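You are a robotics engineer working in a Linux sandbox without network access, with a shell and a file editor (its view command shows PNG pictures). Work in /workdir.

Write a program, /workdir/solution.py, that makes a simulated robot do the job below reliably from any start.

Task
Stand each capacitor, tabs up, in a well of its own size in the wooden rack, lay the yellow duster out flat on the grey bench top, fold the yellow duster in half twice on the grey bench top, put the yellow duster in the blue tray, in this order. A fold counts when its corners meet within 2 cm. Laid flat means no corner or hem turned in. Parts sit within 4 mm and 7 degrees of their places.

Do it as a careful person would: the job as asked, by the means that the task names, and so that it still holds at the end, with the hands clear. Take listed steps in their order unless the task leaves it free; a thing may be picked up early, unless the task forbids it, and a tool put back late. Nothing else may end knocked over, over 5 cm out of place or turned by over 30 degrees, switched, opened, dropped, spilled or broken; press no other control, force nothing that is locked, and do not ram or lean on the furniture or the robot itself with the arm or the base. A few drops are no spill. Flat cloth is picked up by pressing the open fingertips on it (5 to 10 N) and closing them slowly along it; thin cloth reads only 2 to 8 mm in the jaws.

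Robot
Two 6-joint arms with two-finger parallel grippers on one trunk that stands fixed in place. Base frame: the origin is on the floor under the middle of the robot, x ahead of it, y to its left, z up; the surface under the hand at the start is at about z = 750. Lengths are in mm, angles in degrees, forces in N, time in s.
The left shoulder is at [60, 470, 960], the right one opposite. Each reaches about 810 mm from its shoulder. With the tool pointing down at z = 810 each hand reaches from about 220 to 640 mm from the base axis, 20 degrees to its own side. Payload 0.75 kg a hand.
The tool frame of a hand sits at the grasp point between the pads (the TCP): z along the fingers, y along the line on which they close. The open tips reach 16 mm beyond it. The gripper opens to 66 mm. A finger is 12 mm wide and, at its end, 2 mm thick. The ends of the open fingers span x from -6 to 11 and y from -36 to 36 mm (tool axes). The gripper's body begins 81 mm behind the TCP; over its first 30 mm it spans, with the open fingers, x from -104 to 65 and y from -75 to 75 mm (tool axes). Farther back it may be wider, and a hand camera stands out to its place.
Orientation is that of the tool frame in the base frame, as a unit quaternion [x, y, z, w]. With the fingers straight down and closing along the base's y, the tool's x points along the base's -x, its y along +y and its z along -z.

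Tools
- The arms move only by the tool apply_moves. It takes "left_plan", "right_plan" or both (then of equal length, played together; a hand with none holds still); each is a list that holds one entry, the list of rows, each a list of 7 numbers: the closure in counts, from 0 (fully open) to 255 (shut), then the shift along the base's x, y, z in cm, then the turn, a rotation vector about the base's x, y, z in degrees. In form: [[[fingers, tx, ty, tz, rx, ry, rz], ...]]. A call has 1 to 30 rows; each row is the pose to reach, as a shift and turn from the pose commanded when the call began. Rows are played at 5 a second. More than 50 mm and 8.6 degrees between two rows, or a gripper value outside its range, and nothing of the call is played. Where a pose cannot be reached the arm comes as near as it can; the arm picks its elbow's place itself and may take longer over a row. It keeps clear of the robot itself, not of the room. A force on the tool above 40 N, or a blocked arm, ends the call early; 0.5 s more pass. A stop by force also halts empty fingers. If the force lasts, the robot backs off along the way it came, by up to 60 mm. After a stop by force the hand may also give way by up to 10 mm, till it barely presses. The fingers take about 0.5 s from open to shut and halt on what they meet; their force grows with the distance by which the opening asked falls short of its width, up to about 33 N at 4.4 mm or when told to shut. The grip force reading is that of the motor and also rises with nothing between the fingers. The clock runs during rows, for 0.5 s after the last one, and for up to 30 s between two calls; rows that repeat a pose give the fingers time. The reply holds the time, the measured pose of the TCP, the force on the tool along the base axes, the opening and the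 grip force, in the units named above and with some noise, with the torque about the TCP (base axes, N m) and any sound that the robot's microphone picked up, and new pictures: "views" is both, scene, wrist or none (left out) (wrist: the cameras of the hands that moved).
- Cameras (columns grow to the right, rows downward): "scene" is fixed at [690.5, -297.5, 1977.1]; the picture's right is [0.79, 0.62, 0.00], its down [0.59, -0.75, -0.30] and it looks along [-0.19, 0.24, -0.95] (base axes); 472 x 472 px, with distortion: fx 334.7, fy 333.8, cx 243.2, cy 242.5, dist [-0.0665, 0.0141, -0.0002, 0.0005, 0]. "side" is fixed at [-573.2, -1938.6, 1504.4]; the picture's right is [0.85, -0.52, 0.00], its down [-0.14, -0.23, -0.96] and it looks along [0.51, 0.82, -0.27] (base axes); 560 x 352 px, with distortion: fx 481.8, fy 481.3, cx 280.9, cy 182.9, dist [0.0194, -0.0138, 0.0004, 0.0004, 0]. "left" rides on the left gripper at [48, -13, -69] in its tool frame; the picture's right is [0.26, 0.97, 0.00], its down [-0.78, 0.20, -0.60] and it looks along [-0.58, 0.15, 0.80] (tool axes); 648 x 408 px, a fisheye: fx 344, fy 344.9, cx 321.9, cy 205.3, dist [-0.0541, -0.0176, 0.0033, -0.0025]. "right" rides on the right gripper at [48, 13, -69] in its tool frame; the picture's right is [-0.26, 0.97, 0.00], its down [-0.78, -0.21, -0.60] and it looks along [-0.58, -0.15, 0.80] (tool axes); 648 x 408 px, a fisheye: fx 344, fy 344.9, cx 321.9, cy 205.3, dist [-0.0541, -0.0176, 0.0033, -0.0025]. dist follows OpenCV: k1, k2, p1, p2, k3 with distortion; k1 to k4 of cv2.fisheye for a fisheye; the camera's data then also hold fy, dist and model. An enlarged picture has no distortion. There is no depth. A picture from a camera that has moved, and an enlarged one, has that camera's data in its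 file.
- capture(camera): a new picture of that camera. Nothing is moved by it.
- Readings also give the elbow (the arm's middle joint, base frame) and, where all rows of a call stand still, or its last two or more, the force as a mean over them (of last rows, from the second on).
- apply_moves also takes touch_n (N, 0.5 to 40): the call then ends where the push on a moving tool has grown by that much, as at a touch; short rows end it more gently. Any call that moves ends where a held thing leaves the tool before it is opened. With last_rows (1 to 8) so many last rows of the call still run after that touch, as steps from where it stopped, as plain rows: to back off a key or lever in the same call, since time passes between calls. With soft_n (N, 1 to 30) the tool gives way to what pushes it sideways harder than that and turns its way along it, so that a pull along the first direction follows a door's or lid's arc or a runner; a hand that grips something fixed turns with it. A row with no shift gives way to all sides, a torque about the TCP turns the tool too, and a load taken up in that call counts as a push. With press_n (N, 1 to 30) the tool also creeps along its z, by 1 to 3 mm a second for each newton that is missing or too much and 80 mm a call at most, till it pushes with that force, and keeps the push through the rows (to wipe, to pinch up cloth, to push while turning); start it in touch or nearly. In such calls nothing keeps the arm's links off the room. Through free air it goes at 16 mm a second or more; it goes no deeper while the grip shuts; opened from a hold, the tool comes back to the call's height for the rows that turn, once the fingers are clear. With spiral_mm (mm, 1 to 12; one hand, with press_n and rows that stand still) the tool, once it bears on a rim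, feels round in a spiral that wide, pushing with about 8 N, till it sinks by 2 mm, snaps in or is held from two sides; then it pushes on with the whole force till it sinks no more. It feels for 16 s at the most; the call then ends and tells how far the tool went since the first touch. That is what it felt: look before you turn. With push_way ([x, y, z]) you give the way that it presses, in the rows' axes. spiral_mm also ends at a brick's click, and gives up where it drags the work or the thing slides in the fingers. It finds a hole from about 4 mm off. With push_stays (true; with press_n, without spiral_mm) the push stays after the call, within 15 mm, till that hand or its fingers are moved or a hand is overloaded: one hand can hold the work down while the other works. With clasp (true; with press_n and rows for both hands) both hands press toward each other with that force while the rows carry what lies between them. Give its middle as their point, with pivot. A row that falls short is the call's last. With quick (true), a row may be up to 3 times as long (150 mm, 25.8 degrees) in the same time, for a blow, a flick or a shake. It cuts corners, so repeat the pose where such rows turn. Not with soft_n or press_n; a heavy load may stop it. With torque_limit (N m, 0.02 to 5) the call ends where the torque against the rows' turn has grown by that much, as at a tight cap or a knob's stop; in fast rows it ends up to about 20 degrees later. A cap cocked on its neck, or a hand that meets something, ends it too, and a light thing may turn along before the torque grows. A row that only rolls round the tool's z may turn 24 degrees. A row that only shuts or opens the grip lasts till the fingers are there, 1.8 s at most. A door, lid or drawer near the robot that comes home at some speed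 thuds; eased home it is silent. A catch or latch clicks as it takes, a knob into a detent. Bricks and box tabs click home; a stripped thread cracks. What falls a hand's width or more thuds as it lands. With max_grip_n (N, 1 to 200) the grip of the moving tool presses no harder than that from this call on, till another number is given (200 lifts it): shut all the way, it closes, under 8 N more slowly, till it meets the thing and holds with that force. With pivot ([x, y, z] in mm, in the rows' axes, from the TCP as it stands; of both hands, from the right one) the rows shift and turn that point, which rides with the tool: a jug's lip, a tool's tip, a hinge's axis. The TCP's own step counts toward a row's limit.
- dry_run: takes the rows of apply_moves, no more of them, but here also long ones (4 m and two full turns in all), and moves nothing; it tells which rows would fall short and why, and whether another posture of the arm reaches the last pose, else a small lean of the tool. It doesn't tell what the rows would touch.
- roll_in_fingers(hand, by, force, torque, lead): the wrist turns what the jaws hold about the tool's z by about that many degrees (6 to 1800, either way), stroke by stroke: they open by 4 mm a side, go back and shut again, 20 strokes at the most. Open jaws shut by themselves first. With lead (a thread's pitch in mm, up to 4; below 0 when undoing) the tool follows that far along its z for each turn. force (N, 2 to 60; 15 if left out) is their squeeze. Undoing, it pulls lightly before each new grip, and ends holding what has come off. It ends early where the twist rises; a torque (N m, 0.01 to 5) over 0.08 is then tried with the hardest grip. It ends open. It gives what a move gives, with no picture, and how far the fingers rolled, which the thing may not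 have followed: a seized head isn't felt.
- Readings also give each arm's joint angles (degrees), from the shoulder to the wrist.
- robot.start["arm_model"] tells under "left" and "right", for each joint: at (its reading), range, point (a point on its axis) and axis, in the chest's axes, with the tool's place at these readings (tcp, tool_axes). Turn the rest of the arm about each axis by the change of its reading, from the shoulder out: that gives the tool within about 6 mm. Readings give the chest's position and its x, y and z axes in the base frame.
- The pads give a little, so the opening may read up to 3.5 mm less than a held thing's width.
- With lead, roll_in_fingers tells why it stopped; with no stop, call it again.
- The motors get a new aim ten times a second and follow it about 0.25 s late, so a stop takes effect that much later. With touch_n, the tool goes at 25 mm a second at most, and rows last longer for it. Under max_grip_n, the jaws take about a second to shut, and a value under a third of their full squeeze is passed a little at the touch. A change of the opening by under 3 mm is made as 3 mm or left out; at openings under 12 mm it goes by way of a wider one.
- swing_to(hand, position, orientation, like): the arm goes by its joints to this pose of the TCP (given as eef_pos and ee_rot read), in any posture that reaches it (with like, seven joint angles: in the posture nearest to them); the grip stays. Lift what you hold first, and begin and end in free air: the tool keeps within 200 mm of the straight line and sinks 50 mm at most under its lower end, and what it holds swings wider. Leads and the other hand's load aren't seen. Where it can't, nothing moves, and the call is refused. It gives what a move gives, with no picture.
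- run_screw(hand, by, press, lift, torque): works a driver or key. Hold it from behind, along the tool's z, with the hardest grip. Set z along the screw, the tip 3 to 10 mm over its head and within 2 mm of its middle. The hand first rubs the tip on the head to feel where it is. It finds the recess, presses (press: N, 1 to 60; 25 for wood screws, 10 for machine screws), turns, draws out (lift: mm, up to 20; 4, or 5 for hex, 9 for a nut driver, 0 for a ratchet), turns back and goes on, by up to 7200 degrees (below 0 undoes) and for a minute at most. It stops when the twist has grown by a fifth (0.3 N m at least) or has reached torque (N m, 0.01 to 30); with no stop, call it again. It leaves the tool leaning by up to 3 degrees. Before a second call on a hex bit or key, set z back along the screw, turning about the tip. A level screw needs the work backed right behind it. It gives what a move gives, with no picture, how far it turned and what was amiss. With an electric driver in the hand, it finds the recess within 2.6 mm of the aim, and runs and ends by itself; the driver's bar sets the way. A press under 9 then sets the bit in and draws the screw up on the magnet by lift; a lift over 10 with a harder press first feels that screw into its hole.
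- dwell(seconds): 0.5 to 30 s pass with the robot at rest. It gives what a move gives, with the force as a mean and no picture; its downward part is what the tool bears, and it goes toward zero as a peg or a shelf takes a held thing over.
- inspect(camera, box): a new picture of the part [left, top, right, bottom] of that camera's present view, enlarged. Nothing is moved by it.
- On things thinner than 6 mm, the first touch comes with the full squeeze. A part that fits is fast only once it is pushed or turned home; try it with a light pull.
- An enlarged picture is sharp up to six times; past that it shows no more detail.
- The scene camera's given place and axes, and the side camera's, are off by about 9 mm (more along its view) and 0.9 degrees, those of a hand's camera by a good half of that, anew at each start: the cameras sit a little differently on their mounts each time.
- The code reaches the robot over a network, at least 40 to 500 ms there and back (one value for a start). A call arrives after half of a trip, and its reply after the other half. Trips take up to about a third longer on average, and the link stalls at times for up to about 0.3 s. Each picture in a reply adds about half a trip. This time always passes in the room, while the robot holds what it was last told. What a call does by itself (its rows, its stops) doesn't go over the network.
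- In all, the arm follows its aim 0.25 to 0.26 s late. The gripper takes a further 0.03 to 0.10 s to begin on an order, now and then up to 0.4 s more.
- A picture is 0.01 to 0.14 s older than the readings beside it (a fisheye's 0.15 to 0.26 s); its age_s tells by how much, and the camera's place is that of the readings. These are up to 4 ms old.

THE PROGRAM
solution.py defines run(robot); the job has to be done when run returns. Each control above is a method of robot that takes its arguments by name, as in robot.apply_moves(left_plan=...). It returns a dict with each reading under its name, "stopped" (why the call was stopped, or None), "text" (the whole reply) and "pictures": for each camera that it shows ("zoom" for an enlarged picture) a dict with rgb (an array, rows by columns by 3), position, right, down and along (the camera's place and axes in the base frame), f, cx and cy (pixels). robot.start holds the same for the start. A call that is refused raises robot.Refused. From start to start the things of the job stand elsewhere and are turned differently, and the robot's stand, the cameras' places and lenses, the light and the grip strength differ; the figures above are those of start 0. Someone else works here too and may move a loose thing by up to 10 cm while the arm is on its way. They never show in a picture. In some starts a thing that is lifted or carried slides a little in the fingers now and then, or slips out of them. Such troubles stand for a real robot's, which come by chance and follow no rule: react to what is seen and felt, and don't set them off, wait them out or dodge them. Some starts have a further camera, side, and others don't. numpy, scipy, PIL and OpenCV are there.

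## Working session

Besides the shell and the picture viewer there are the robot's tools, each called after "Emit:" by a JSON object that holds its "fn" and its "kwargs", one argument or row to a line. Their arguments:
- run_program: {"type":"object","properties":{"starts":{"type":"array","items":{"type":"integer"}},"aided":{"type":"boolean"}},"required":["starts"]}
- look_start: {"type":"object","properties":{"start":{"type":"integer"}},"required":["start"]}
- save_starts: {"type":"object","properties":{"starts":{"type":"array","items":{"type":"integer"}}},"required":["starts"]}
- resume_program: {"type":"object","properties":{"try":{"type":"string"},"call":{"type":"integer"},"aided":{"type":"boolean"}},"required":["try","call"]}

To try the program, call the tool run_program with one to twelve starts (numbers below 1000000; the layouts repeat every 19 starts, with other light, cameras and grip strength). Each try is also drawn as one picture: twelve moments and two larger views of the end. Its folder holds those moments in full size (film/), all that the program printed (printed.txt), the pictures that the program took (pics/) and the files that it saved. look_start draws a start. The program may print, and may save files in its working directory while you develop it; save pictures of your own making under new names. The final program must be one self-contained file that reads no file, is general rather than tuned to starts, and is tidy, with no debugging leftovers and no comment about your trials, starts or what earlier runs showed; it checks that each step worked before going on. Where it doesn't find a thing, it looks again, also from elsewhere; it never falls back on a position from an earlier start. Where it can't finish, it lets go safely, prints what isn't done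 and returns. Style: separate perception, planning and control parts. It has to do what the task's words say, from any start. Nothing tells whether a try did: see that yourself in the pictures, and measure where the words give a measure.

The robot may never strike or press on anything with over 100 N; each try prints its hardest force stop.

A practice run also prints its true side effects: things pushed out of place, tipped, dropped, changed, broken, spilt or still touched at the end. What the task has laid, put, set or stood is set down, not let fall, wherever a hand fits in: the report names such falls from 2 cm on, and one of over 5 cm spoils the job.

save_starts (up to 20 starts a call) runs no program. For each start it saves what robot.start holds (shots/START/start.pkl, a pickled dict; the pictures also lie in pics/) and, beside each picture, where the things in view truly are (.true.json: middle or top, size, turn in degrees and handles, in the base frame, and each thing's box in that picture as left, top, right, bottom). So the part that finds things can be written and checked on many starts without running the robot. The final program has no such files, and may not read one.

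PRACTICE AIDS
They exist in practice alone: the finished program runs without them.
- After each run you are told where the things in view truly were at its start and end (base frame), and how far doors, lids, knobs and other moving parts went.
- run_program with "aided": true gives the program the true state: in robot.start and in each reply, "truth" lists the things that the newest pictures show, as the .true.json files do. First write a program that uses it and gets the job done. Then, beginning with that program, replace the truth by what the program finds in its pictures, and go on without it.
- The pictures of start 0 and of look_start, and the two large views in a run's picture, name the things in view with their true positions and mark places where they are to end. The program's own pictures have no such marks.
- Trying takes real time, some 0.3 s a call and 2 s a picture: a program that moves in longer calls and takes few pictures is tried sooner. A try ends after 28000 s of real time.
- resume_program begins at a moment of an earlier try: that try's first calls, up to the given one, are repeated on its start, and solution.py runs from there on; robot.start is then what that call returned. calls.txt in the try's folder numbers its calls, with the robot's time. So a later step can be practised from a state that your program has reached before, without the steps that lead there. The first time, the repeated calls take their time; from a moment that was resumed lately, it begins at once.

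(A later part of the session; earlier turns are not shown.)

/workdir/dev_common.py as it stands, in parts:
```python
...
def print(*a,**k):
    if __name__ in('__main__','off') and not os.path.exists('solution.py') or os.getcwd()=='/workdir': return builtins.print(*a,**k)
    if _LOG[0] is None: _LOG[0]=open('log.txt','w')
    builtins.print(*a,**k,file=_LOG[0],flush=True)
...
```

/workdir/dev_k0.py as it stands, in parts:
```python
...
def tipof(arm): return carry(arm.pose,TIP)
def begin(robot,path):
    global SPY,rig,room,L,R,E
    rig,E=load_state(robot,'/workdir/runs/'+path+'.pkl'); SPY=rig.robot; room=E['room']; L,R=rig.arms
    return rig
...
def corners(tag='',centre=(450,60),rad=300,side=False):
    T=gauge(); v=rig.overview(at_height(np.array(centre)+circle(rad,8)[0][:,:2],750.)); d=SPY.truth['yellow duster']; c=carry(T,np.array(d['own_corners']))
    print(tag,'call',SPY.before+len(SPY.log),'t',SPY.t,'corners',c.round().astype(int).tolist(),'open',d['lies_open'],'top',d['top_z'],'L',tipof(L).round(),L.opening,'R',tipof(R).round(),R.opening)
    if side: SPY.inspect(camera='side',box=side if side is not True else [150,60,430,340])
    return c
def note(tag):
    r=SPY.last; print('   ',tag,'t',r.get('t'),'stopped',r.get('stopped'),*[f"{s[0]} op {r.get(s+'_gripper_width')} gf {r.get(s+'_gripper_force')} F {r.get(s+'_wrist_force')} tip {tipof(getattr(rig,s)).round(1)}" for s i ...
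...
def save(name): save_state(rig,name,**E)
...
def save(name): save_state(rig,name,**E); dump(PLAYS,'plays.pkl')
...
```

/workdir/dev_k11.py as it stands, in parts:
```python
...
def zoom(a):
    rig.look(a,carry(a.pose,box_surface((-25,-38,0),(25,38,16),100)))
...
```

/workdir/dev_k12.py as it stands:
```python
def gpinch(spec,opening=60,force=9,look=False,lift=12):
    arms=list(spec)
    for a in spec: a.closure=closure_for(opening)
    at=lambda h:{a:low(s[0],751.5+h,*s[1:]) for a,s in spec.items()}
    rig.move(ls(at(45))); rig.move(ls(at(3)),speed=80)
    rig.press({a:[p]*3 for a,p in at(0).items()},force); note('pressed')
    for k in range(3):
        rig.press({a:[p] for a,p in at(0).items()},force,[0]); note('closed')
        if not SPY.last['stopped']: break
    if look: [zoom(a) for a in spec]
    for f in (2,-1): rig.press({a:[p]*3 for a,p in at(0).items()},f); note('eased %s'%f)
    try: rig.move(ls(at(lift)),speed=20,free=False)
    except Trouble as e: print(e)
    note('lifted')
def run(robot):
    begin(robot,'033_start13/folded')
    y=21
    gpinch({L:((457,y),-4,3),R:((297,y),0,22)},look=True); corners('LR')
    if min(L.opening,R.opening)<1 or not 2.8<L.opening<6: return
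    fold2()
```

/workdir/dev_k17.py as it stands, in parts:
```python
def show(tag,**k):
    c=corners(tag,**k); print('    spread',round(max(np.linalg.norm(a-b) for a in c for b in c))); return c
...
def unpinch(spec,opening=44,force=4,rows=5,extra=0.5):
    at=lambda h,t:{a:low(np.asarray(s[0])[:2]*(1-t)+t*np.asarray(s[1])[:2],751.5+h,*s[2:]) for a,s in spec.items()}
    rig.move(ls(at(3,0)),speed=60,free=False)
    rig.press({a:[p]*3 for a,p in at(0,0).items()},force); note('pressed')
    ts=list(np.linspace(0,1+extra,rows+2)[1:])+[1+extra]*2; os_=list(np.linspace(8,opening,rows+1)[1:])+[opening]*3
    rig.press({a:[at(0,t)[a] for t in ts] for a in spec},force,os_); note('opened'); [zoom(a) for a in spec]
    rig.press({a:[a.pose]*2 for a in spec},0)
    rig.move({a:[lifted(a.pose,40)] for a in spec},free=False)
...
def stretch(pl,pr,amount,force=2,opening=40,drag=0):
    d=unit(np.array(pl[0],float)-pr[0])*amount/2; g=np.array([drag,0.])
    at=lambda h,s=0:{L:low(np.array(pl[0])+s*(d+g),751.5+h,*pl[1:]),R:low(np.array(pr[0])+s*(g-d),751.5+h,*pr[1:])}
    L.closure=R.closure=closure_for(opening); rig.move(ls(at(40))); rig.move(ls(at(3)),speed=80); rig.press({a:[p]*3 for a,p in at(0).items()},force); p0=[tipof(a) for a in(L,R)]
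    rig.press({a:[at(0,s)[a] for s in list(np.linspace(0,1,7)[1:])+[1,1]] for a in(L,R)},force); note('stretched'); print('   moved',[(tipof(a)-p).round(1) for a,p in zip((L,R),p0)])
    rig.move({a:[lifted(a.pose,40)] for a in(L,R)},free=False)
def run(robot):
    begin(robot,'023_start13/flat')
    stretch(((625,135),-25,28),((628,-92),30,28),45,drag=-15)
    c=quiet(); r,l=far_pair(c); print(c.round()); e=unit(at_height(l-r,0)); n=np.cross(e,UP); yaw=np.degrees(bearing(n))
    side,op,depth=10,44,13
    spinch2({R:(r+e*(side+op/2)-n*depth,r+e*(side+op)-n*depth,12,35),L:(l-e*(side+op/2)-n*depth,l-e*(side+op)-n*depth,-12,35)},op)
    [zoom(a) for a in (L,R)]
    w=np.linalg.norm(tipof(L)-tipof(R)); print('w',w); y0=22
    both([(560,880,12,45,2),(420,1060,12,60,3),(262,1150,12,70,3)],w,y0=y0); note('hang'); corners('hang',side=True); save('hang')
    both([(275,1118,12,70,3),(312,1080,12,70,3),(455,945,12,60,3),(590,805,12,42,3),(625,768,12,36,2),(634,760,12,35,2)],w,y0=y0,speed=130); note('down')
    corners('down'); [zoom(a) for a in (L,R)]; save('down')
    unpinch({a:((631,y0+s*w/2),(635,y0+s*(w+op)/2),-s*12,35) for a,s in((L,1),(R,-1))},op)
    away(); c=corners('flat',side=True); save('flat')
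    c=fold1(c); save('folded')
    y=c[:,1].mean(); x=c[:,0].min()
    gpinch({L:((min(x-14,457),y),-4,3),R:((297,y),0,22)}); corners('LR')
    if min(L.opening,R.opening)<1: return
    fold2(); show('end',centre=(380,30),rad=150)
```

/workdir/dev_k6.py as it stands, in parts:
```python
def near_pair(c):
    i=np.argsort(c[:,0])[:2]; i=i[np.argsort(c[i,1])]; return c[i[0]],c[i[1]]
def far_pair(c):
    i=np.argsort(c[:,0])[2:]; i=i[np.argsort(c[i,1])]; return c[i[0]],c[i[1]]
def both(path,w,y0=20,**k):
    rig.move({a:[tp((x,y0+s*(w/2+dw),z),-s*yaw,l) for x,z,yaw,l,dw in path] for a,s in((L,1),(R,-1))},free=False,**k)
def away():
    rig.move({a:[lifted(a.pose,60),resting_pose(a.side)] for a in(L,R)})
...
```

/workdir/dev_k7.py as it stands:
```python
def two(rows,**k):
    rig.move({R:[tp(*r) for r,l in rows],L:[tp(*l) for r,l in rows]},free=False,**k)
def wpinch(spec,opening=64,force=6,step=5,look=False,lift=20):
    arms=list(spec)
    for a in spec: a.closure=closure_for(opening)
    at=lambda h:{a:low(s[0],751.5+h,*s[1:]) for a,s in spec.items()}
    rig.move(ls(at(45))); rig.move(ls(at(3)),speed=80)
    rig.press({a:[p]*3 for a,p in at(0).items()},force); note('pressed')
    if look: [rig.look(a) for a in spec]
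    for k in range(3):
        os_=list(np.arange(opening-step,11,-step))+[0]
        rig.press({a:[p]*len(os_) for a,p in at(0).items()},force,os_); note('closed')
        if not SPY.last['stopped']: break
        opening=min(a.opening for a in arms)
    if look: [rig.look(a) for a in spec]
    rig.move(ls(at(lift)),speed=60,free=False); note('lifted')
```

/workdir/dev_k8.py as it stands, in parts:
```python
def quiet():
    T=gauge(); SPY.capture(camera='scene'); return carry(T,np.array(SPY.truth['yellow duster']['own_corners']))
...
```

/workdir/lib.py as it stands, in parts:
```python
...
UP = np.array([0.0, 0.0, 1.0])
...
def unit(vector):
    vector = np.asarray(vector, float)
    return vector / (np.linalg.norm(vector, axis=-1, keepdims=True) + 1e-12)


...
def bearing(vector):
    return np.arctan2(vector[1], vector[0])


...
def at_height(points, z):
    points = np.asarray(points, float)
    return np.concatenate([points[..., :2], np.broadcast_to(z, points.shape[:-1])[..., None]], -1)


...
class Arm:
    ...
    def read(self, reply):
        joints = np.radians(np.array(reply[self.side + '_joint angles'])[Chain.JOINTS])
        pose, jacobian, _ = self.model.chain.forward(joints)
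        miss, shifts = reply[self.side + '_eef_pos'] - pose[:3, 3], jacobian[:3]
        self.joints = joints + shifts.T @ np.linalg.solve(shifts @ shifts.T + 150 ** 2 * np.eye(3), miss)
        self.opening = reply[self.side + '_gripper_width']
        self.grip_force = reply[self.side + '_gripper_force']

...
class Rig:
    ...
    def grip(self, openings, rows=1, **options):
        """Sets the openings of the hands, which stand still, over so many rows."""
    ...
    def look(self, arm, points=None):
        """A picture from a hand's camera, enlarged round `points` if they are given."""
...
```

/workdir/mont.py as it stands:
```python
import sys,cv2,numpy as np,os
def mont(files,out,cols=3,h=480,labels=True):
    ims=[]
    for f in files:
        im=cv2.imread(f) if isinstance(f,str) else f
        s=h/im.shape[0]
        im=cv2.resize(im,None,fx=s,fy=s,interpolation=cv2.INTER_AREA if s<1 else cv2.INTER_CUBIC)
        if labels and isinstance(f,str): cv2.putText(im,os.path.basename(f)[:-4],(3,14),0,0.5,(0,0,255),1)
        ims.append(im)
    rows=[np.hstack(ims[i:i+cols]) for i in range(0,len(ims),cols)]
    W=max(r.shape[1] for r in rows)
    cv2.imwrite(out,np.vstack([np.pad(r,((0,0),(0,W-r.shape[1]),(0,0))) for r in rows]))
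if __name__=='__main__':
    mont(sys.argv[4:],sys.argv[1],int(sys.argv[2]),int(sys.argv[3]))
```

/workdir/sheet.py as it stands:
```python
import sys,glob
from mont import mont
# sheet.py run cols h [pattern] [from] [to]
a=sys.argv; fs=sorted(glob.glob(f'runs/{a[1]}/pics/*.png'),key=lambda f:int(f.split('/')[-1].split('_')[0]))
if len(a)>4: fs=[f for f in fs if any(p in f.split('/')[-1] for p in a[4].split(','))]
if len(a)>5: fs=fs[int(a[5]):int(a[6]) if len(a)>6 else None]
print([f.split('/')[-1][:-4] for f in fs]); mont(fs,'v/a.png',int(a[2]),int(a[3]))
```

View /workdir/v/a.png

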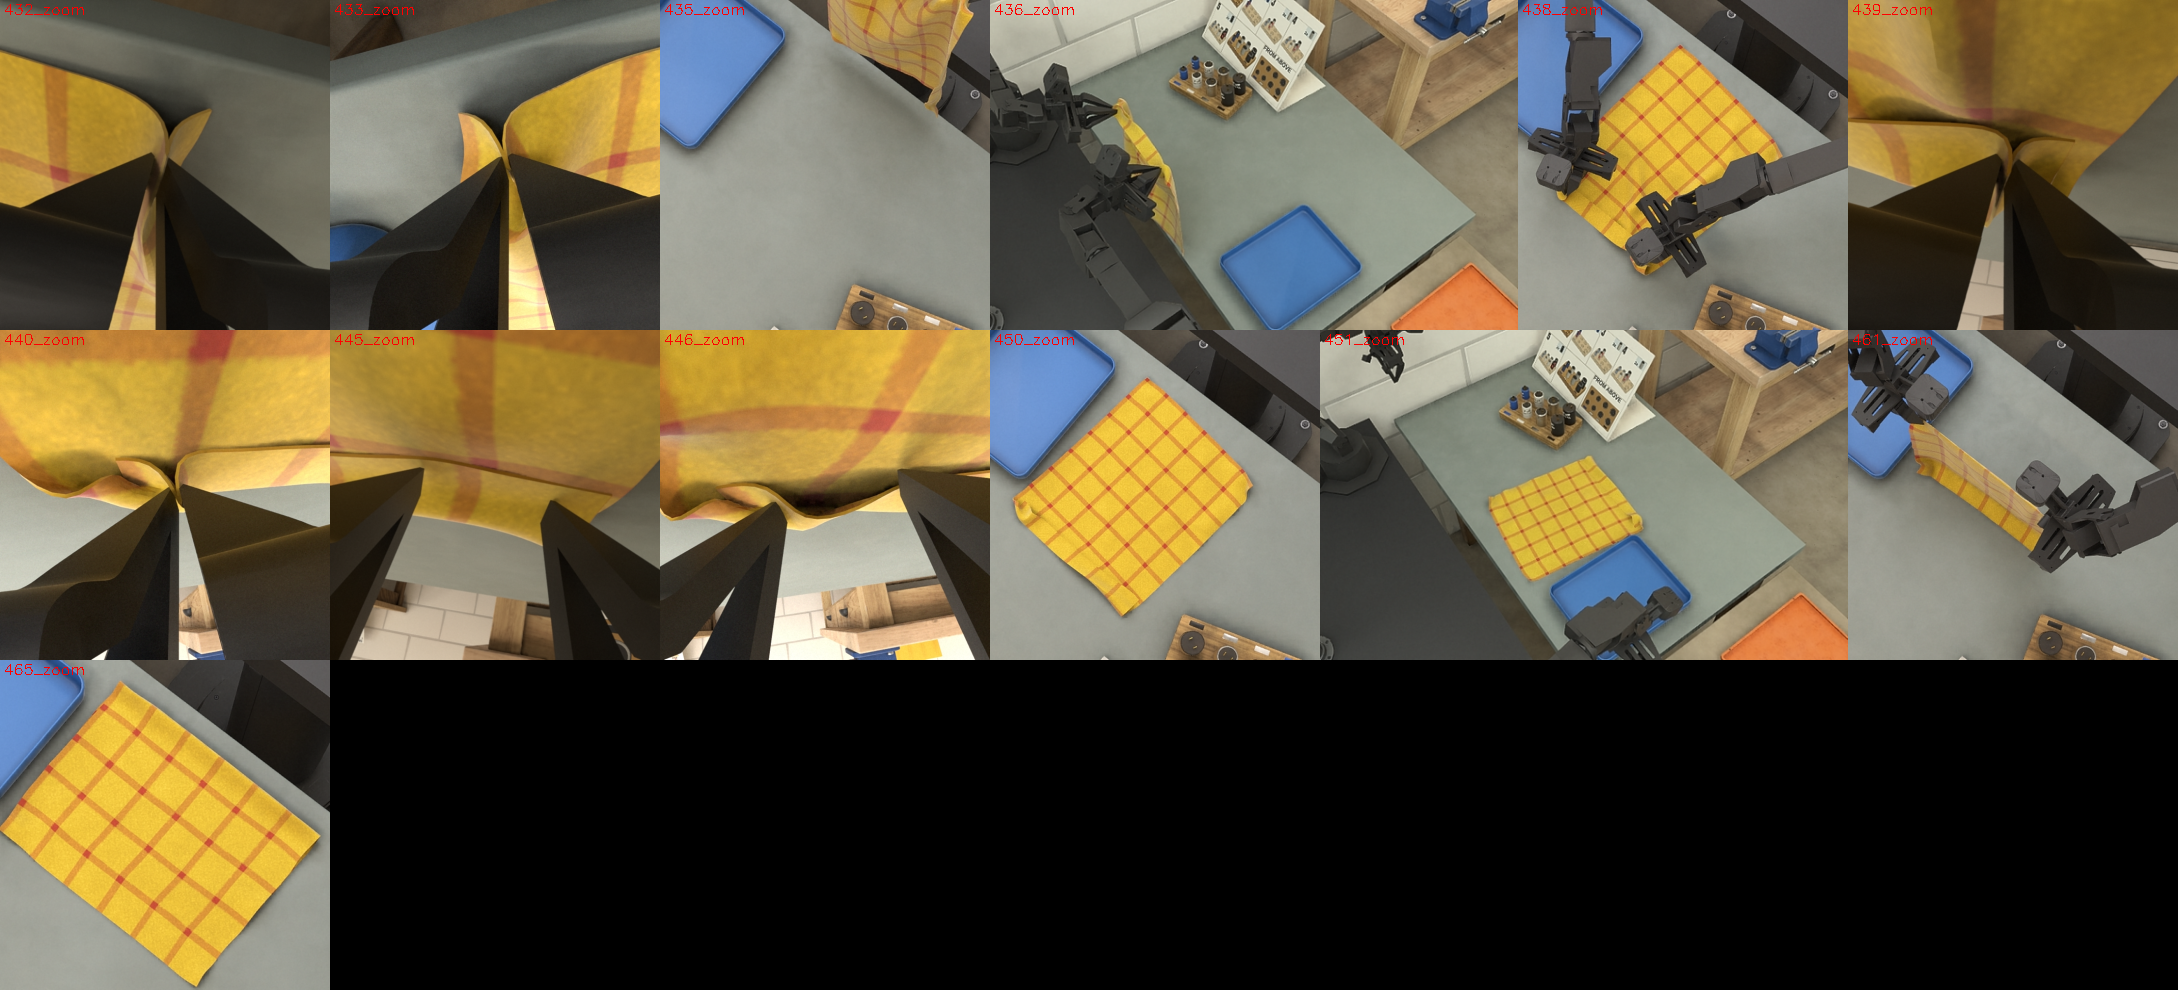

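```bash
cd /workdir; python3 - <<'EOF'
s=open('dev_k17.py').read()
s=s.replace("45,drag=-15)","45); stretch(((340,125),-5,10),((340,-85),5,10),0,drag=-48)")
s=s.replace("(455,945,12,60,3),(590,805,12,42,3),(625,768,12,36,2),(634,760,12,35,2)","(440,945,12,60,3),(565,805,12,42,3),(597,768,12,36,2),(606,760,12,35,2)").replace("(631,y0+s*w/2),(635,","(603,y0+s*w/2),(607,")
s=s.replace("(262,1150,12,70,3)","(272,1150,12,70,3)").replace("(275,1118,12,70,3),(312,1080,12,70,3)","(282,1118,12,70,3),(312,1080,12,70,3)")
s=s.replace("    away(); c=corners('flat',side=True); save('flat')\n","    away(); c=corners('flat',side=True); save('flat')\n    stretch(((590,140),-25,28),((590,-96),30,28),25,drag=45); away(); c=corners('dragged'); save('dragged')\n")
open('dev_k17.py','w').write(s)
EOF
python3 build.py dev_k0.py dev_k6.py dev_k7.py dev_k8.py dev_k9.py dev_k11.py dev_k12.py dev_k17.py
cat > lg.sh <<'EOF'
#!/bin/bash
# lg.sh run : compact log
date; cut -c1-${2:-210} runs/$1/log.txt | sed 's/ gf [0-9.]* F \[[^]]*\]//g; s/ stopped None//; s/  */ /g'
EOF
chmod +x lg.sh
```

```text
(no output)
```

Emit:
{"fn": "resume_program", "kwargs": {
  "try": "runs/023_start13",
  "call": 367,
  "aided": true
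}}

```text
start 13: the program ran to its end; ended at 747 s after 79 calls; force stops 0; side effects: none; picture: runs/052_start13/film.png
truly, at the start (base frame, mm): wooden capacitor rack middle [621.0, 366.0, 764.0], turned -72.0 degrees; blue capacitor middle [427.0, 353.0, 782.0], turned -123.0 degrees; blue capacitor middle [353.0, 551.0, 782.0], turned -109.0 degrees; white capacitor middle [352.0, 221.0, 785.0], turned -55.0 degrees; white capacitor middle [349.0, 462.0, 785.0], turned -62.0 degrees; silver capacitor middle [417.0, 456.0, 789.0], turned -81.0 degrees; silver capacitor middle [478.0, 445.0, 789.0], turned -80.0 degrees; black capacitor middle [476.0, 505.0, 793.0], turned -93.0 degrees; black capacitor middle [310.0, 282.0, 793.0], turned -96.0 degrees; yellow duster middle [431.0, 66.0, 768.0], its own corners [[517.0, 90.0, 751.0], [569.0, 37.0, 763.0], [298.0, 75.0, 752.0], [399.0, 164.0, 751.0]], 26% lying open; grey bench top top [600.0, 115.0, 750.0], turned 90.0 degrees; duster tray top [450.0, -250.0, 754.0], turned -90.0 degrees; blue tray middle [450.0, -250.0, 765.0], turned -90.0 degrees
truly, at the end (base frame, mm): wooden capacitor rack middle [622.0, 366.0, 764.0], turned -72.0 degrees; blue capacitor middle [630.0, 461.0, 790.0], turned -113.0 degrees; blue capacitor middle [575.0, 443.0, 790.0], turned -139.0 degrees; white capacitor middle [592.0, 392.0, 793.0], turned -25.0 degrees; white capacitor middle [647.0, 409.0, 793.0], turned -52.0 degrees; silver capacitor middle [608.0, 337.0, 797.0], turned -89.0 degrees; silver capacitor middle [664.0, 354.0, 797.0], turned -111.0 degrees; black capacitor middle [682.0, 296.0, 801.0], turned -73.0 degrees; black capacitor middle [627.0, 278.0, 801.0], turned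 -117.0 degrees; yellow duster middle [382.0, 42.0, 758.0], its own corners [[467.0, 96.0, 751.0], [478.0, 100.0, 755.0], [464.0, 136.0, 755.0], [485.0, 96.0, 751.0]], 29% lying open; grey bench top top [600.0, 115.0, 750.0], turned 90.0 degrees; duster tray top [449.0, -252.0, 754.0], turned -91.0 degrees; blue tray middle [449.0, -252.0, 765.0], turned -91.0 degrees; wire brush middle [380.0, -750.0, 770.0], turned 160.0 degrees; steel motor plate middle [120.0, -750.0, 753.0], turned 90.0 degrees
```

```bash
cd /workdir; ./lg.sh 052_start13; python3 sheet.py 052_start13 6 280 zoom 1 13
```

```text
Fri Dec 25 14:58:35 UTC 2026
 stretched t 605.2 l op 39.4 tip [ 624.8 145.3 755.1] r op 38.9 tip [ 627.9 -102.2 753.9]
 moved [array([-3.7, 12. , -0.3]), array([ -2.9, -13. , 0. ])]
 stretched t 615.9 l op 38.9 tip [ 301.5 124.1 752.8] r op 39.4 tip [300.7 -84.9 751.8]
 moved [array([-43. , -2. , -0.2]), array([-43.9, -1.4, -0.3])]
[[ 614. -128. 751.]
 [ 610. 160. 751.]
 [ 230. 167. 733.]
 [ 230. -123. 728.]]
 pressed t 624.5 l op 43.7 tip [ 599.7 126.6 756.3] r op 44.3 tip [603.1 -94.5 754.5]
 closed t 631.6 l op 4.6 tip [ 601.5 112.1 756.1] r op 2.4 tip [604.4 -79.9 754.4]
 lifted t 636.4 l op 2.2 tip [ 602.2 106.5 766. ] r op 2.2 tip [604.5 -74.8 765.2]
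w 181.27483650028253
 hang t 641.7 l op 2.2 tip [ 272.5 115.9 1149.1] r op 2.2 tip [ 270.8 -71.8 1147.2]
hang call 389 t 641.7 corners [[284, -89, 1135], [284, 128, 1133], [243, 152, 781], [293, -134, 789]] open 0.1 top 1164.0 L [ 272. 116. 1149.] 2.2 R [ 271. -72. 1147.] 2.2
STATE hang call 390 t 641.7 real 74
 down t 647.5 l op 2.2 tip [ 604.9 115.3 760.4] r op 2.2 tip [604.4 -69.7 760.3]
down call 392 t 647.5 corners [[611, -89, 751], [605, 132, 751], [236, 165, 748], [305, -116, 751]] open 0.88 top 773.0 L [ 605. 115. 760.] 2.2 R [604. -70. 760.] 2.2
STATE down call 394 t 647.5 real 94
 pressed t 651.1 l op 2.2 tip [ 607. 112.7 756.5] r op 2.2 tip [605. -69.1 754.4]
 opened t 653.4 l op 43.2 tip [ 607.5 132.4 756.1] r op 43.2 tip [605.5 -88.6 754.5]
flat call 403 t 661.9 corners [[623, -128, 751], [624, 162, 751], [242, 169, 751], [304, -116, 751]] open 0.93 top 770.0 L [ 258. 500. 1023.] 44.0 R [ 280. -442. 1004.] 44.3
STATE flat call 404 t 661.9 real 118
 stretched t 672.8 l op 40.0 tip [ 632.8 145.9 755.9] r op 40.2 tip [ 633.6 -102.1 753.8]
 moved [array([ 35.9, 5.7, 0.2]), array([40.4, -8.9, -0.3])]
dragged call 411 t 679.9 corners [[665, -133, 751], [664, 161, 753], [270, 164, 751], [311, -120, 751]] open 1.0 top 773.0 L [ 259. 501. 1022.] 40.2 R [ 279. -439. 1005.] 40.2
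STATE dragged call 411 t 679.9 real 138
 pressed t 687.6 l op 50.2 tip [ 471.8 144.6 753.5] r op 50.2 tip [ 490.9 -112.3 752.3]
 closed t 693.3 l op 4.6 tip [ 470.5 144.3 753.5] r op 3.8 tip [ 488.8 -113.6 751.9]
 eased 2 t 694.6 l op 4.6 tip [ 470.6 143.9 753.7] r op 3.0 tip [ 488.7 -112.7 752.4]
 eased -1 t 695.9 l op 2.4 tip [ 472.3 141.1 758.2] r op 2.7 tip [ 492.7 -107.2 757.9]
 lifted t 697.8 l op 2.4 tip [ 470.3 142.3 767.8] r op 2.7 tip [ 490. -109. 763.]
w 252.06634033424743
up call 420 t 700.9 corners [[474, -131, 784], [493, 153, 768], [500, 184, 769], [455, -96, 751]] open 0.08 top 963.0 L [ 489. 153. 948.] 2.4 R [ 489. -105. 944.] 2.7
 down t 705.0 l op 2.4 tip [ 295.5 152. 762.6] r op 2.7 tip [ 296.1 -101.5 763. ]
folded call 424 t 711.3 corners [[457, -136, 751], [477, 157, 754], [468, 190, 761], [482, -103, 758]] open 0.53 top 767.0 L [ 259. 497. 1026.] 30.5 R [ 279. -441. 1004.] 29.7
STATE folded call 424 t 711.3 real 198
 pressed t 720.2 l op 59.1 tip [ 444.8 27.5 753.3] r op 59.7 tip [ 299.4 26. 752.7]
 closed t 725.9 l op 5.1 tip [ 441.9 28.3 753.1] r op 3.0 tip [ 298.4 26.8 752.7]
 eased 2 t 727.2 l op 4.9 tip [ 442.1 28.2 753.1] r op 2.7 tip [ 299.1 27.3 752.9]
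 eased -1 t 728.5 l op 4.6 tip [ 445. 25.5 757. ] r op 2.7 tip [ 302.7 29. 759. ]
 lifted t 730.2 l op 4.6 tip [ 446. 26.2 767.6] r op 2.7 tip [ 303.5 28.8 769.2]
LR call 432 t 730.2 corners [[469, -105, 751], [476, 130, 753], [467, 169, 759], [490, -77, 758]] open 0.45 top 790.0 L [ 446. 26. 768.] 4.6 R [ 303. 29. 769.] 2.7
 up t 733.9 l op 4.6 tip [ 448.7 134.7 910.4] r op 2.7 tip [ 301.2 132.2 910.2]
up call 434 t 733.9 corners [[470, 135, 782], [481, 160, 813], [464, 167, 769], [483, 127, 797]] open 0.09 top 930.0 L [ 449. 135. 910.] 4.6 R [ 301. 132. 910.] 2.7
STATE up call 437 t 733.9 real 269
 down t 738.5 l op 4.6 tip [448.5 -9.3 764.6] r op 2.7 tip [299.9 -8.4 768.6]
down call 439 t 738.5 corners [[468, 93, 751], [480, 95, 756], [465, 131, 754], [487, 93, 751]] open 0.25 top 788.0 L [448. -9. 765.] 4.6 R [300. -8. 769.] 2.7
STATE down call 441 t 738.5 real 288
folded call 444 t 746.1 corners [[469, 92, 751], [480, 96, 755], [466, 132, 755], [487, 92, 751]] open 0.29 top 780.0 L [ 260. 501. 1026.] 30.5 R [ 278. -441. 1005.] 29.7
STATE folded2 call 445 t 746.1 real 303
end call 446 t 746.1 corners [[469, 92, 751], [480, 96, 755], [466, 132, 755], [487, 92, 751]] open 0.29 top 780.0 L [ 260. 501. 1026.] 30.5 R [ 278. -441. 1005.] 29.7
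 spread 45
['442_zoom', '443_zoom', '445_zoom', '446_zoom', '448_zoom', '449_zoom', '450_zoom', '455_zoom', '456_zoom', '460_zoom', '461_zoom', '468_zoom']
```

View /workdir/v/a.png

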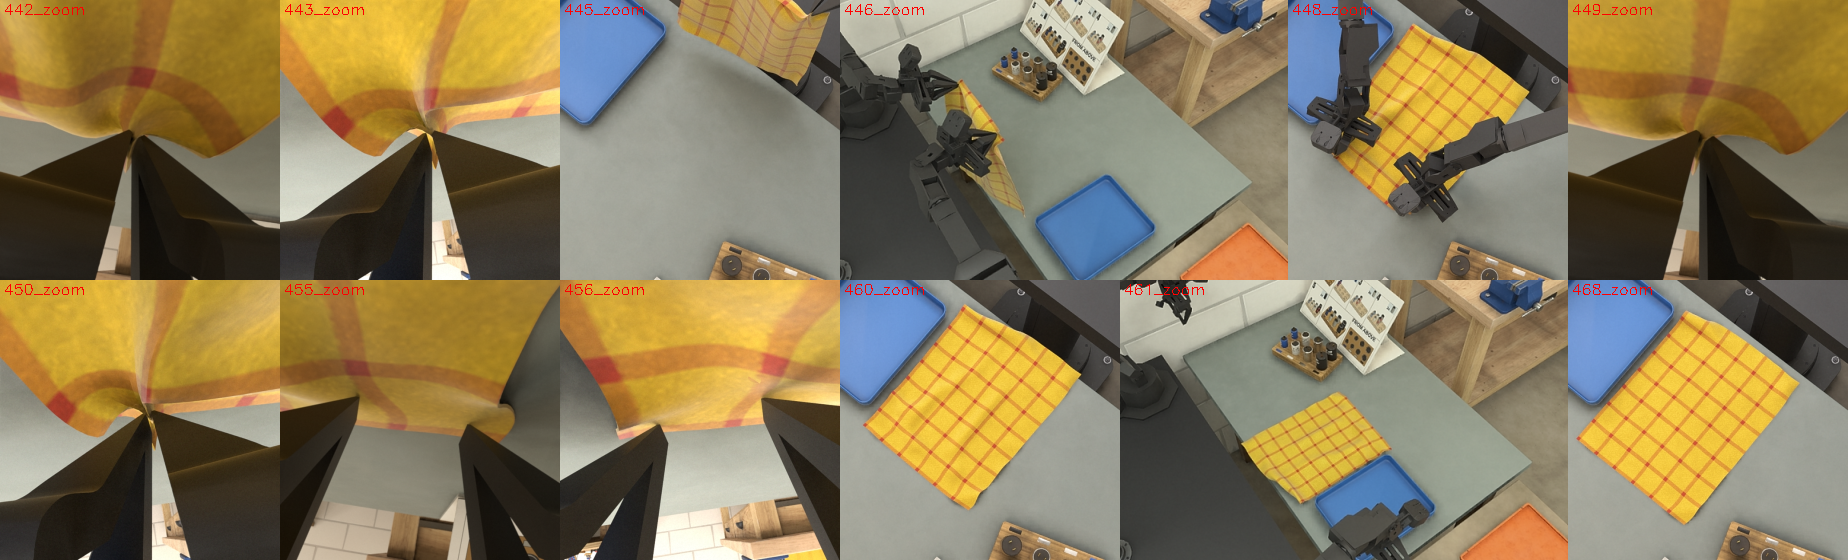

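```bash
cd /workdir
python3 - <<'EOF'
s=open('dev_k17.py').read()
s=s.replace("    [zoom(a) for a in (L,R)]\n    w=","    w=").replace("corners('down'); [zoom(a) for a in (L,R)]; save('down')","corners('down')").replace("note('opened'); [zoom(a) for a in spec]","note('opened')")
s=s.replace("note('hang'); corners('hang',side=True); save('hang')\n","""note('hang'); print(quiet().round())
    both([(290,1110,12,70,3),(370,1050,12,70,3),(590,1030,12,70,3)],w,y0=y0,speed=200); corners('stroke')
    both([(560,1100,12,72,3),(500,1150,12,72,3),(272,1150,12,70,3)],w,y0=y0,speed=200); print(quiet().round()); save('hang')
""")
s=s.replace("c=corners('flat',side=True); save('flat')","c=corners('flat')").replace("    away(); c=corners('flat')","    print(quiet().round())")
open('dev_k17.py','w').write(s)
EOF
python3 build.py dev_k0.py dev_k6.py dev_k7.py dev_k8.py dev_k9.py dev_k11.py dev_k12.py dev_k17.py
```

```text
(no output)
```

Emit:
{"fn": "resume_program", "kwargs": {
  "try": "runs/023_start13",
  "call": 367,
  "aided": true
}}

```text
start 13: the program ran to its end; ended at 743 s after 74 calls; force stops 0; side effects: none; picture: runs/053_start13/film.png
truly, at the start (base frame, mm): wooden capacitor rack middle [621.0, 366.0, 764.0], turned -72.0 degrees; blue capacitor middle [427.0, 353.0, 782.0], turned -123.0 degrees; blue capacitor middle [353.0, 551.0, 782.0], turned -109.0 degrees; white capacitor middle [352.0, 221.0, 785.0], turned -55.0 degrees; white capacitor middle [349.0, 462.0, 785.0], turned -62.0 degrees; silver capacitor middle [417.0, 456.0, 789.0], turned -81.0 degrees; silver capacitor middle [478.0, 445.0, 789.0], turned -80.0 degrees; black capacitor middle [476.0, 505.0, 793.0], turned -93.0 degrees; black capacitor middle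 [310.0, 282.0, 793.0], turned -96.0 degrees; yellow duster middle [431.0, 66.0, 768.0], its own corners [[517.0, 90.0, 751.0], [569.0, 37.0, 763.0], [298.0, 75.0, 752.0], [399.0, 164.0, 751.0]], 26% lying open; grey bench top top [600.0, 115.0, 750.0], turned 90.0 degrees; duster tray top [450.0, -250.0, 754.0], turned -90.0 degrees; blue tray middle [450.0, -250.0, 765.0], turned -90.0 degrees
truly, at the end (base frame, mm): wooden capacitor rack middle [622.0, 366.0, 764.0], turned -72.0 degrees; blue capacitor middle [630.0, 461.0, 790.0], turned -113.0 degrees; blue capacitor middle [575.0, 443.0, 790.0], turned -139.0 degrees; white capacitor middle [592.0, 392.0, 793.0], turned -25.0 degrees; white capacitor middle [647.0, 409.0, 793.0], turned -52.0 degrees; silver capacitor middle [608.0, 337.0, 797.0], turned -89.0 degrees; silver capacitor middle [664.0, 354.0, 797.0], turned -111.0 degrees; black capacitor middle [682.0, 296.0, 801.0], turned -73.0 degrees; black capacitor middle [627.0, 278.0, 801.0], turned -117.0 degrees; yellow duster middle [378.0, 50.0, 754.0], its own corners [[480.0, 97.0, 754.0], [471.0, 125.0, 755.0], [473.0, 124.0, 751.0], [464.0, 118.0, 751.0]], 26% lying open; grey bench top top [600.0, 115.0, 750.0], turned 90.0 degrees; duster tray top [449.0, -251.0, 754.0], turned -90.0 degrees; blue tray middle [449.0, -251.0, 765.0], turned -90.0 degrees; wire brush middle [380.0, -750.0, 770.0], turned 160.0 degrees; steel motor plate middle [120.0, -750.0, 753.0], turned 90.0 degrees
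```

```bash
cd /workdir; ./lg.sh 053_start13 150 | grep -v "^ [a-z]* .*l op"; python3 sheet.py 053_start13 5 300 zoom 1
```

```text
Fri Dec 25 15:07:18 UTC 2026
 moved [array([-2.1, 11.2, -0.5]), array([ -1.6, -10.8, -0.2])]
 moved [array([-42.8, -2.2, -0.1]), array([-44.2, -1.5, -0.2])]
[[ 614. -127. 751.]
 [ 611. 160. 751.]
 [ 230. 167. 733.]
 [ 229. -123. 730.]]
w 175.87092512896677
[[ 289. -71. 1136.]
 [ 287. 127. 1141.]
 [ 250. 158. 780.]
 [ 255. -131. 784.]]
stroke call 389 t 643.8 corners [[608, -70, 1016], [604, 126, 1020], [419, 169, 751], [411, -122, 760]] open 0.47 top 1045.0 L [ 589. 111. 1028.] 
[[ 291. -73. 1138.]
 [ 287. 126. 1139.]
 [ 262. 152. 777.]
 [ 260. -136. 787.]]
STATE hang call 391 t 647.3 real 82
down call 393 t 652.9 corners [[616, -81, 751], [615, 128, 751], [239, 181, 750], [227, -114, 750]] open 0.93 top 775.0 L [ 606. 111. 759.] 2.7 R [6
[[ 621. -127. 751.]
 [ 624. 167. 753.]
 [ 242. 181. 751.]
 [ 228. -113. 750.]]
 moved [array([ 38.9, 7.2, 0.2]), array([38.7, -4.7, 0.1])]
dragged call 406 t 675.7 corners [[657, -131, 751], [663, 165, 752], [269, 175, 751], [262, -117, 760]] open 1.0 top 761.0 L [ 258. 502. 1021.] 40
STATE dragged call 406 t 675.7 real 125
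w 257.1113737849759
up call 415 t 697.4 corners [[487, -121, 761], [488, 167, 766], [484, 167, 762], [477, -122, 765]] open 0.05 top 961.0 L [ 487. 154. 947.] 2.7 R [ 4
folded call 419 t 708.0 corners [[479, -122, 751], [476, 173, 753], [474, 173, 751], [471, -124, 751]] open 0.51 top 768.0 L [ 257. 499. 1024.] 30
STATE folded call 419 t 708.0 real 183
LR call 427 t 726.7 corners [[484, -101, 751], [484, 146, 753], [482, 146, 751], [477, -105, 751]] open 0.45 top 782.0 L [ 459. 22. 765.] 3.0 R [ 3
up call 429 t 730.8 corners [[478, 118, 783], [472, 153, 785], [472, 152, 781], [464, 144, 778]] open 0.08 top 928.0 L [ 453. 134. 912.] 3.0 R [ 297
STATE up call 432 t 730.8 real 281
down call 434 t 735.4 corners [[482, 92, 753], [473, 120, 755], [475, 119, 751], [466, 114, 751]] open 0.24 top 783.0 L [451. -8. 763.] 3.0 R [296. 
STATE down call 436 t 735.4 real 310
folded call 439 t 742.5 corners [[482, 93, 754], [473, 121, 755], [475, 120, 751], [466, 114, 751]] open 0.26 top 772.0 L [ 258. 499. 1021.] 30.0 
STATE folded2 call 440 t 742.5 real 320
end call 441 t 742.5 corners [[482, 93, 754], [473, 121, 755], [475, 120, 751], [466, 114, 751]] open 0.26 top 772.0 L [ 258. 499. 1021.] 30.0 R [
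 spread 29
['445_zoom', '449_zoom', '462_zoom', '472_zoom', '476_zoom', '484_zoom', '486_zoom', '487_zoom', '492_zoom', '497_zoom', '498_zoom', '499_zoom']
```

```bash
cd /workdir; python3 mont.py v/a.png 4 400 runs/053_start13/pics/{462_zoom,476_zoom,484_zoom,487_zoom,488_left,489_right,492_zoom,499_zoom}.png
```

```text
(no output)
```

View /workdir/v/a.png

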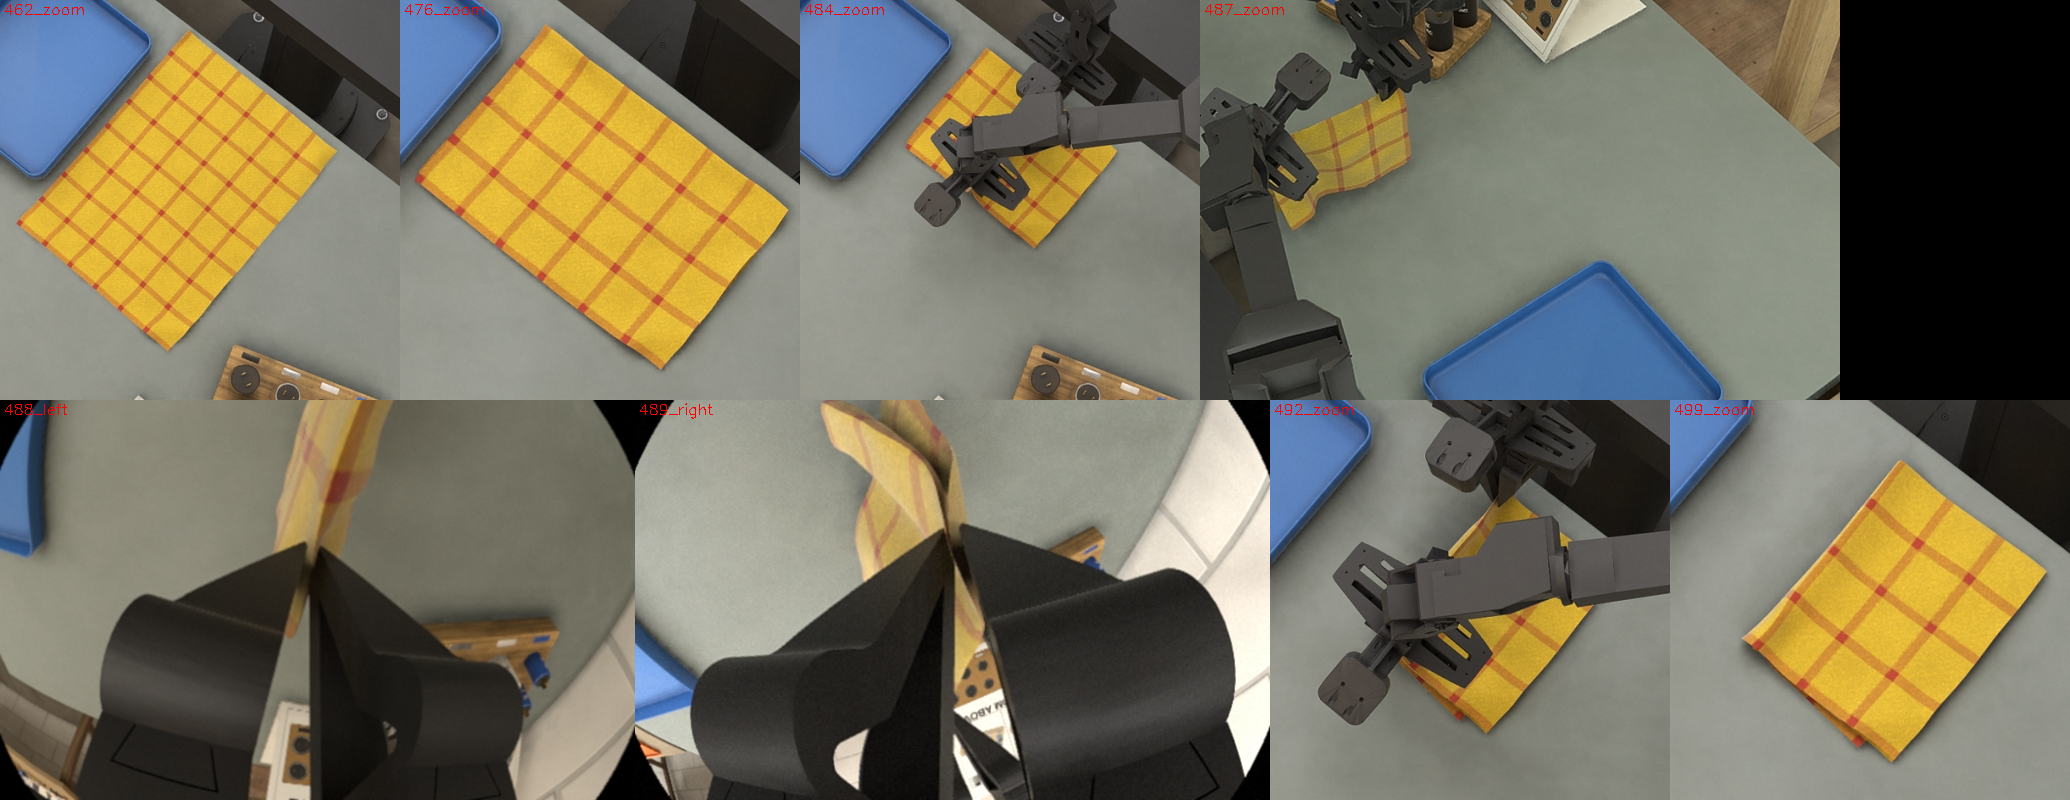

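```bash
cd /workdir
cat > dev_k18.py <<'EOF'
def fold1_away(c):
    r0,l0=near_pair(c); r1,l1=far_pair(c)
    mr,ml=(r0+r1)/2,(l0+l1)/2; e=unit(at_height(ml-mr,0)); n=np.cross(e,UP); yaw=np.degrees(bearing(e))
    a,b=mr+13*e,ml-13*e
    gpinch({R:(a,yaw,12),L:(b,yaw-180,12)},opening=50,force=7)
    w=np.linalg.norm(tipof(L)-tipof(R)); print('w',w)
    both([(450,860,90,20,2),(400,950,90,25,3),(272,955,90,25,3)],w,y0=25,speed=110); corners('up')
    both([(274,945,90,25,3),(292,918,90,25,3),(330,885,90,25,3),(423,800,90,20,3),(455,768,90,15,2),(463,762,90,15,2)],w,y0=25,speed=110)
    rig.grip({L:30,R:30},rows=1); away()
    return corners('folded',centre=(380,30),rad=190)
def lay2(y0,s,xr,xl):
    def row(y,z):
        t=np.clip((60-y)/100,0,1)
        return (((xr,y,z),10*(1-t),25-3*t,20-10*t if y<120 else 20),((xl,y,z),0,2,-12*t))
    two([row(y0,910)],speed=110); c=quiet(); print('  hang',(c-(0,y0,750)).round().tolist()); rig.look(L)
    two([row(y0+s*d,z) for d,z in((15,878),(50,845),(105,795),(135,770),(143,765))],speed=100)
    c=quiet(); print('  laid',s,c.round().tolist(),'spread',round(max(np.linalg.norm(a-b) for a in c for b in c)))
    return row
def run(robot):
    begin(robot,'053_start13/dragged')
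    c=fold1_away(quiet()); save('folded')
    y=c[:,1].mean(); x=c[:,0].max()
    gpinch({L:((460,y),-4,3),R:((x+14,y),0,22)}); corners('LR')
    if min(L.opening,R.opening)<1: return
    xr,xl=tipof(R)[0]-2,tipof(L)[0]
    two([(((xr,30,905),10,22,10),((xl,30,905),-10,5,-5))],speed=110)
    row=lay2(135,-1,xr,xl); two([row(60,850),row(100,910)],speed=100)
    row=lay2(-5,1,xr,xl)
    rig.grip({L:30,R:30},rows=1); away(); show('end',centre=(380,60),rad=150)
EOF
python3 build.py dev_k0.py dev_k6.py dev_k7.py dev_k8.py dev_k9.py dev_k11.py dev_k12.py dev_k17.py dev_k18.py
```

```text
(no output)
```

Emit:
{"fn": "resume_program", "kwargs": {
  "try": "runs/053_start13",
  "call": 406,
  "aided": true
}}

```text
start 13: the program crashed; ended at 716 s after 16 calls; force stops 0; side effects: duster is still touched; picture: runs/054_start13/film.png
truly, at the start (base frame, mm): wooden capacitor rack middle [621.0, 366.0, 764.0], turned -72.0 degrees; blue capacitor middle [427.0, 353.0, 782.0], turned -123.0 degrees; blue capacitor middle [353.0, 551.0, 782.0], turned -109.0 degrees; white capacitor middle [352.0, 221.0, 785.0], turned -55.0 degrees; white capacitor middle [349.0, 462.0, 785.0], turned -62.0 degrees; silver capacitor middle [417.0, 456.0, 789.0], turned -81.0 degrees; silver capacitor middle [478.0, 445.0, 789.0], turned -80.0 degrees; black capacitor middle [476.0, 505.0, 793.0], turned -93.0 degrees; black capacitor middle [310.0, 282.0, 793.0], turned -96.0 degrees; yellow duster middle [431.0, 66.0, 768.0], its own corners [[517.0, 90.0, 751.0], [569.0, 37.0, 763.0], [298.0, 75.0, 752.0], [399.0, 164.0, 751.0]], 26% lying open; grey bench top top [600.0, 115.0, 750.0], turned 90.0 degrees; duster tray top [450.0, -250.0, 754.0], turned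 -90.0 degrees; blue tray middle [450.0, -250.0, 765.0], turned -90.0 degrees
truly, at the end (base frame, mm): wooden capacitor rack middle [622.0, 366.0, 764.0], turned -72.0 degrees; blue capacitor middle [630.0, 461.0, 790.0], turned -113.0 degrees; blue capacitor middle [575.0, 443.0, 790.0], turned -139.0 degrees; white capacitor middle [592.0, 392.0, 793.0], turned -25.0 degrees; white capacitor middle [647.0, 409.0, 793.0], turned -52.0 degrees; silver capacitor middle [608.0, 337.0, 797.0], turned -89.0 degrees; silver capacitor middle [664.0, 354.0, 797.0], turned -111.0 degrees; black capacitor middle [682.0, 296.0, 801.0], turned -73.0 degrees; black capacitor middle [627.0, 278.0, 801.0], turned -117.0 degrees; yellow duster middle [379.0, 26.0, 752.0], its own corners [[298.0, -128.0, 753.0], [291.0, 170.0, 751.0], [278.0, 172.0, 752.0], [284.0, -122.0, 762.0]], 51% lying open; grey bench top top [600.0, 115.0, 750.0], turned 90.0 degrees; duster tray top [449.0, -251.0, 754.0], turned -90.0 degrees; blue tray middle [449.0, -251.0, 765.0], turned -90.0 degrees
Traceback (most recent call last):
  File "solution.py", line 2217, in run
    gpinch({L:((460,y),-4,3),R:((x+14,y),0,22)}); corners('LR')
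    ~~~~~~^^^^^^^^^^^^^^^^^^^^^^^^^^^^^^^^^^^^^^
  File "solution.py", line 2120, in gpinch
    rig.press({a:[p]*3 for a,p in at(0).items()},force); note('pressed')
    ~~~~~~~~~^^^^^^^^^^^^^^^^^^^^^^^^^^^^^^^^^^^^^^^^^^
  File "solution.py", line 1495, in press
    commands = [[arm.model.chain.pose(arm.pressing_aim(joints, force)) for joints in arm.joints_along(routes[arm])]
                                                                                     ~~~~~~~~~~~~~~~~^^^^^^^^^^^^^
  File "solution.py", line 1348, in joints_along
    raise Trouble(f'the {self.side} arm does not reach {np.round(pose[:3, 3])}')
<run_path>.Trouble: the left arm does not reach [ 463.   19.  768.]
```

```bash
cd /workdir; ./lg.sh 054_start13 170 | grep -v "^ [a-z]* .*l op"; python3 sheet.py 054_start13 4 330 zoom,left 1
```

```text
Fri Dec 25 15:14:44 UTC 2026
w 257.1898117764669
up call 416 t 699.1 corners [[275, -126, 784], [268, 162, 776], [266, 166, 772], [243, -119, 782]] open 0.06 top 972.0 L [ 272. 155. 955.] 2.4 R [ 272. -105. 954.] 2.4
folded call 420 t 709.0 corners [[300, -132, 753], [293, 166, 751], [279, 168, 752], [286, -126, 762]] open 0.5 top 767.0 L [ 259. 499. 1024.] 30.5 R [ 278. -442. 100
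STATE folded call 420 t 709.0 real 66
['475_zoom', '479_zoom']
```

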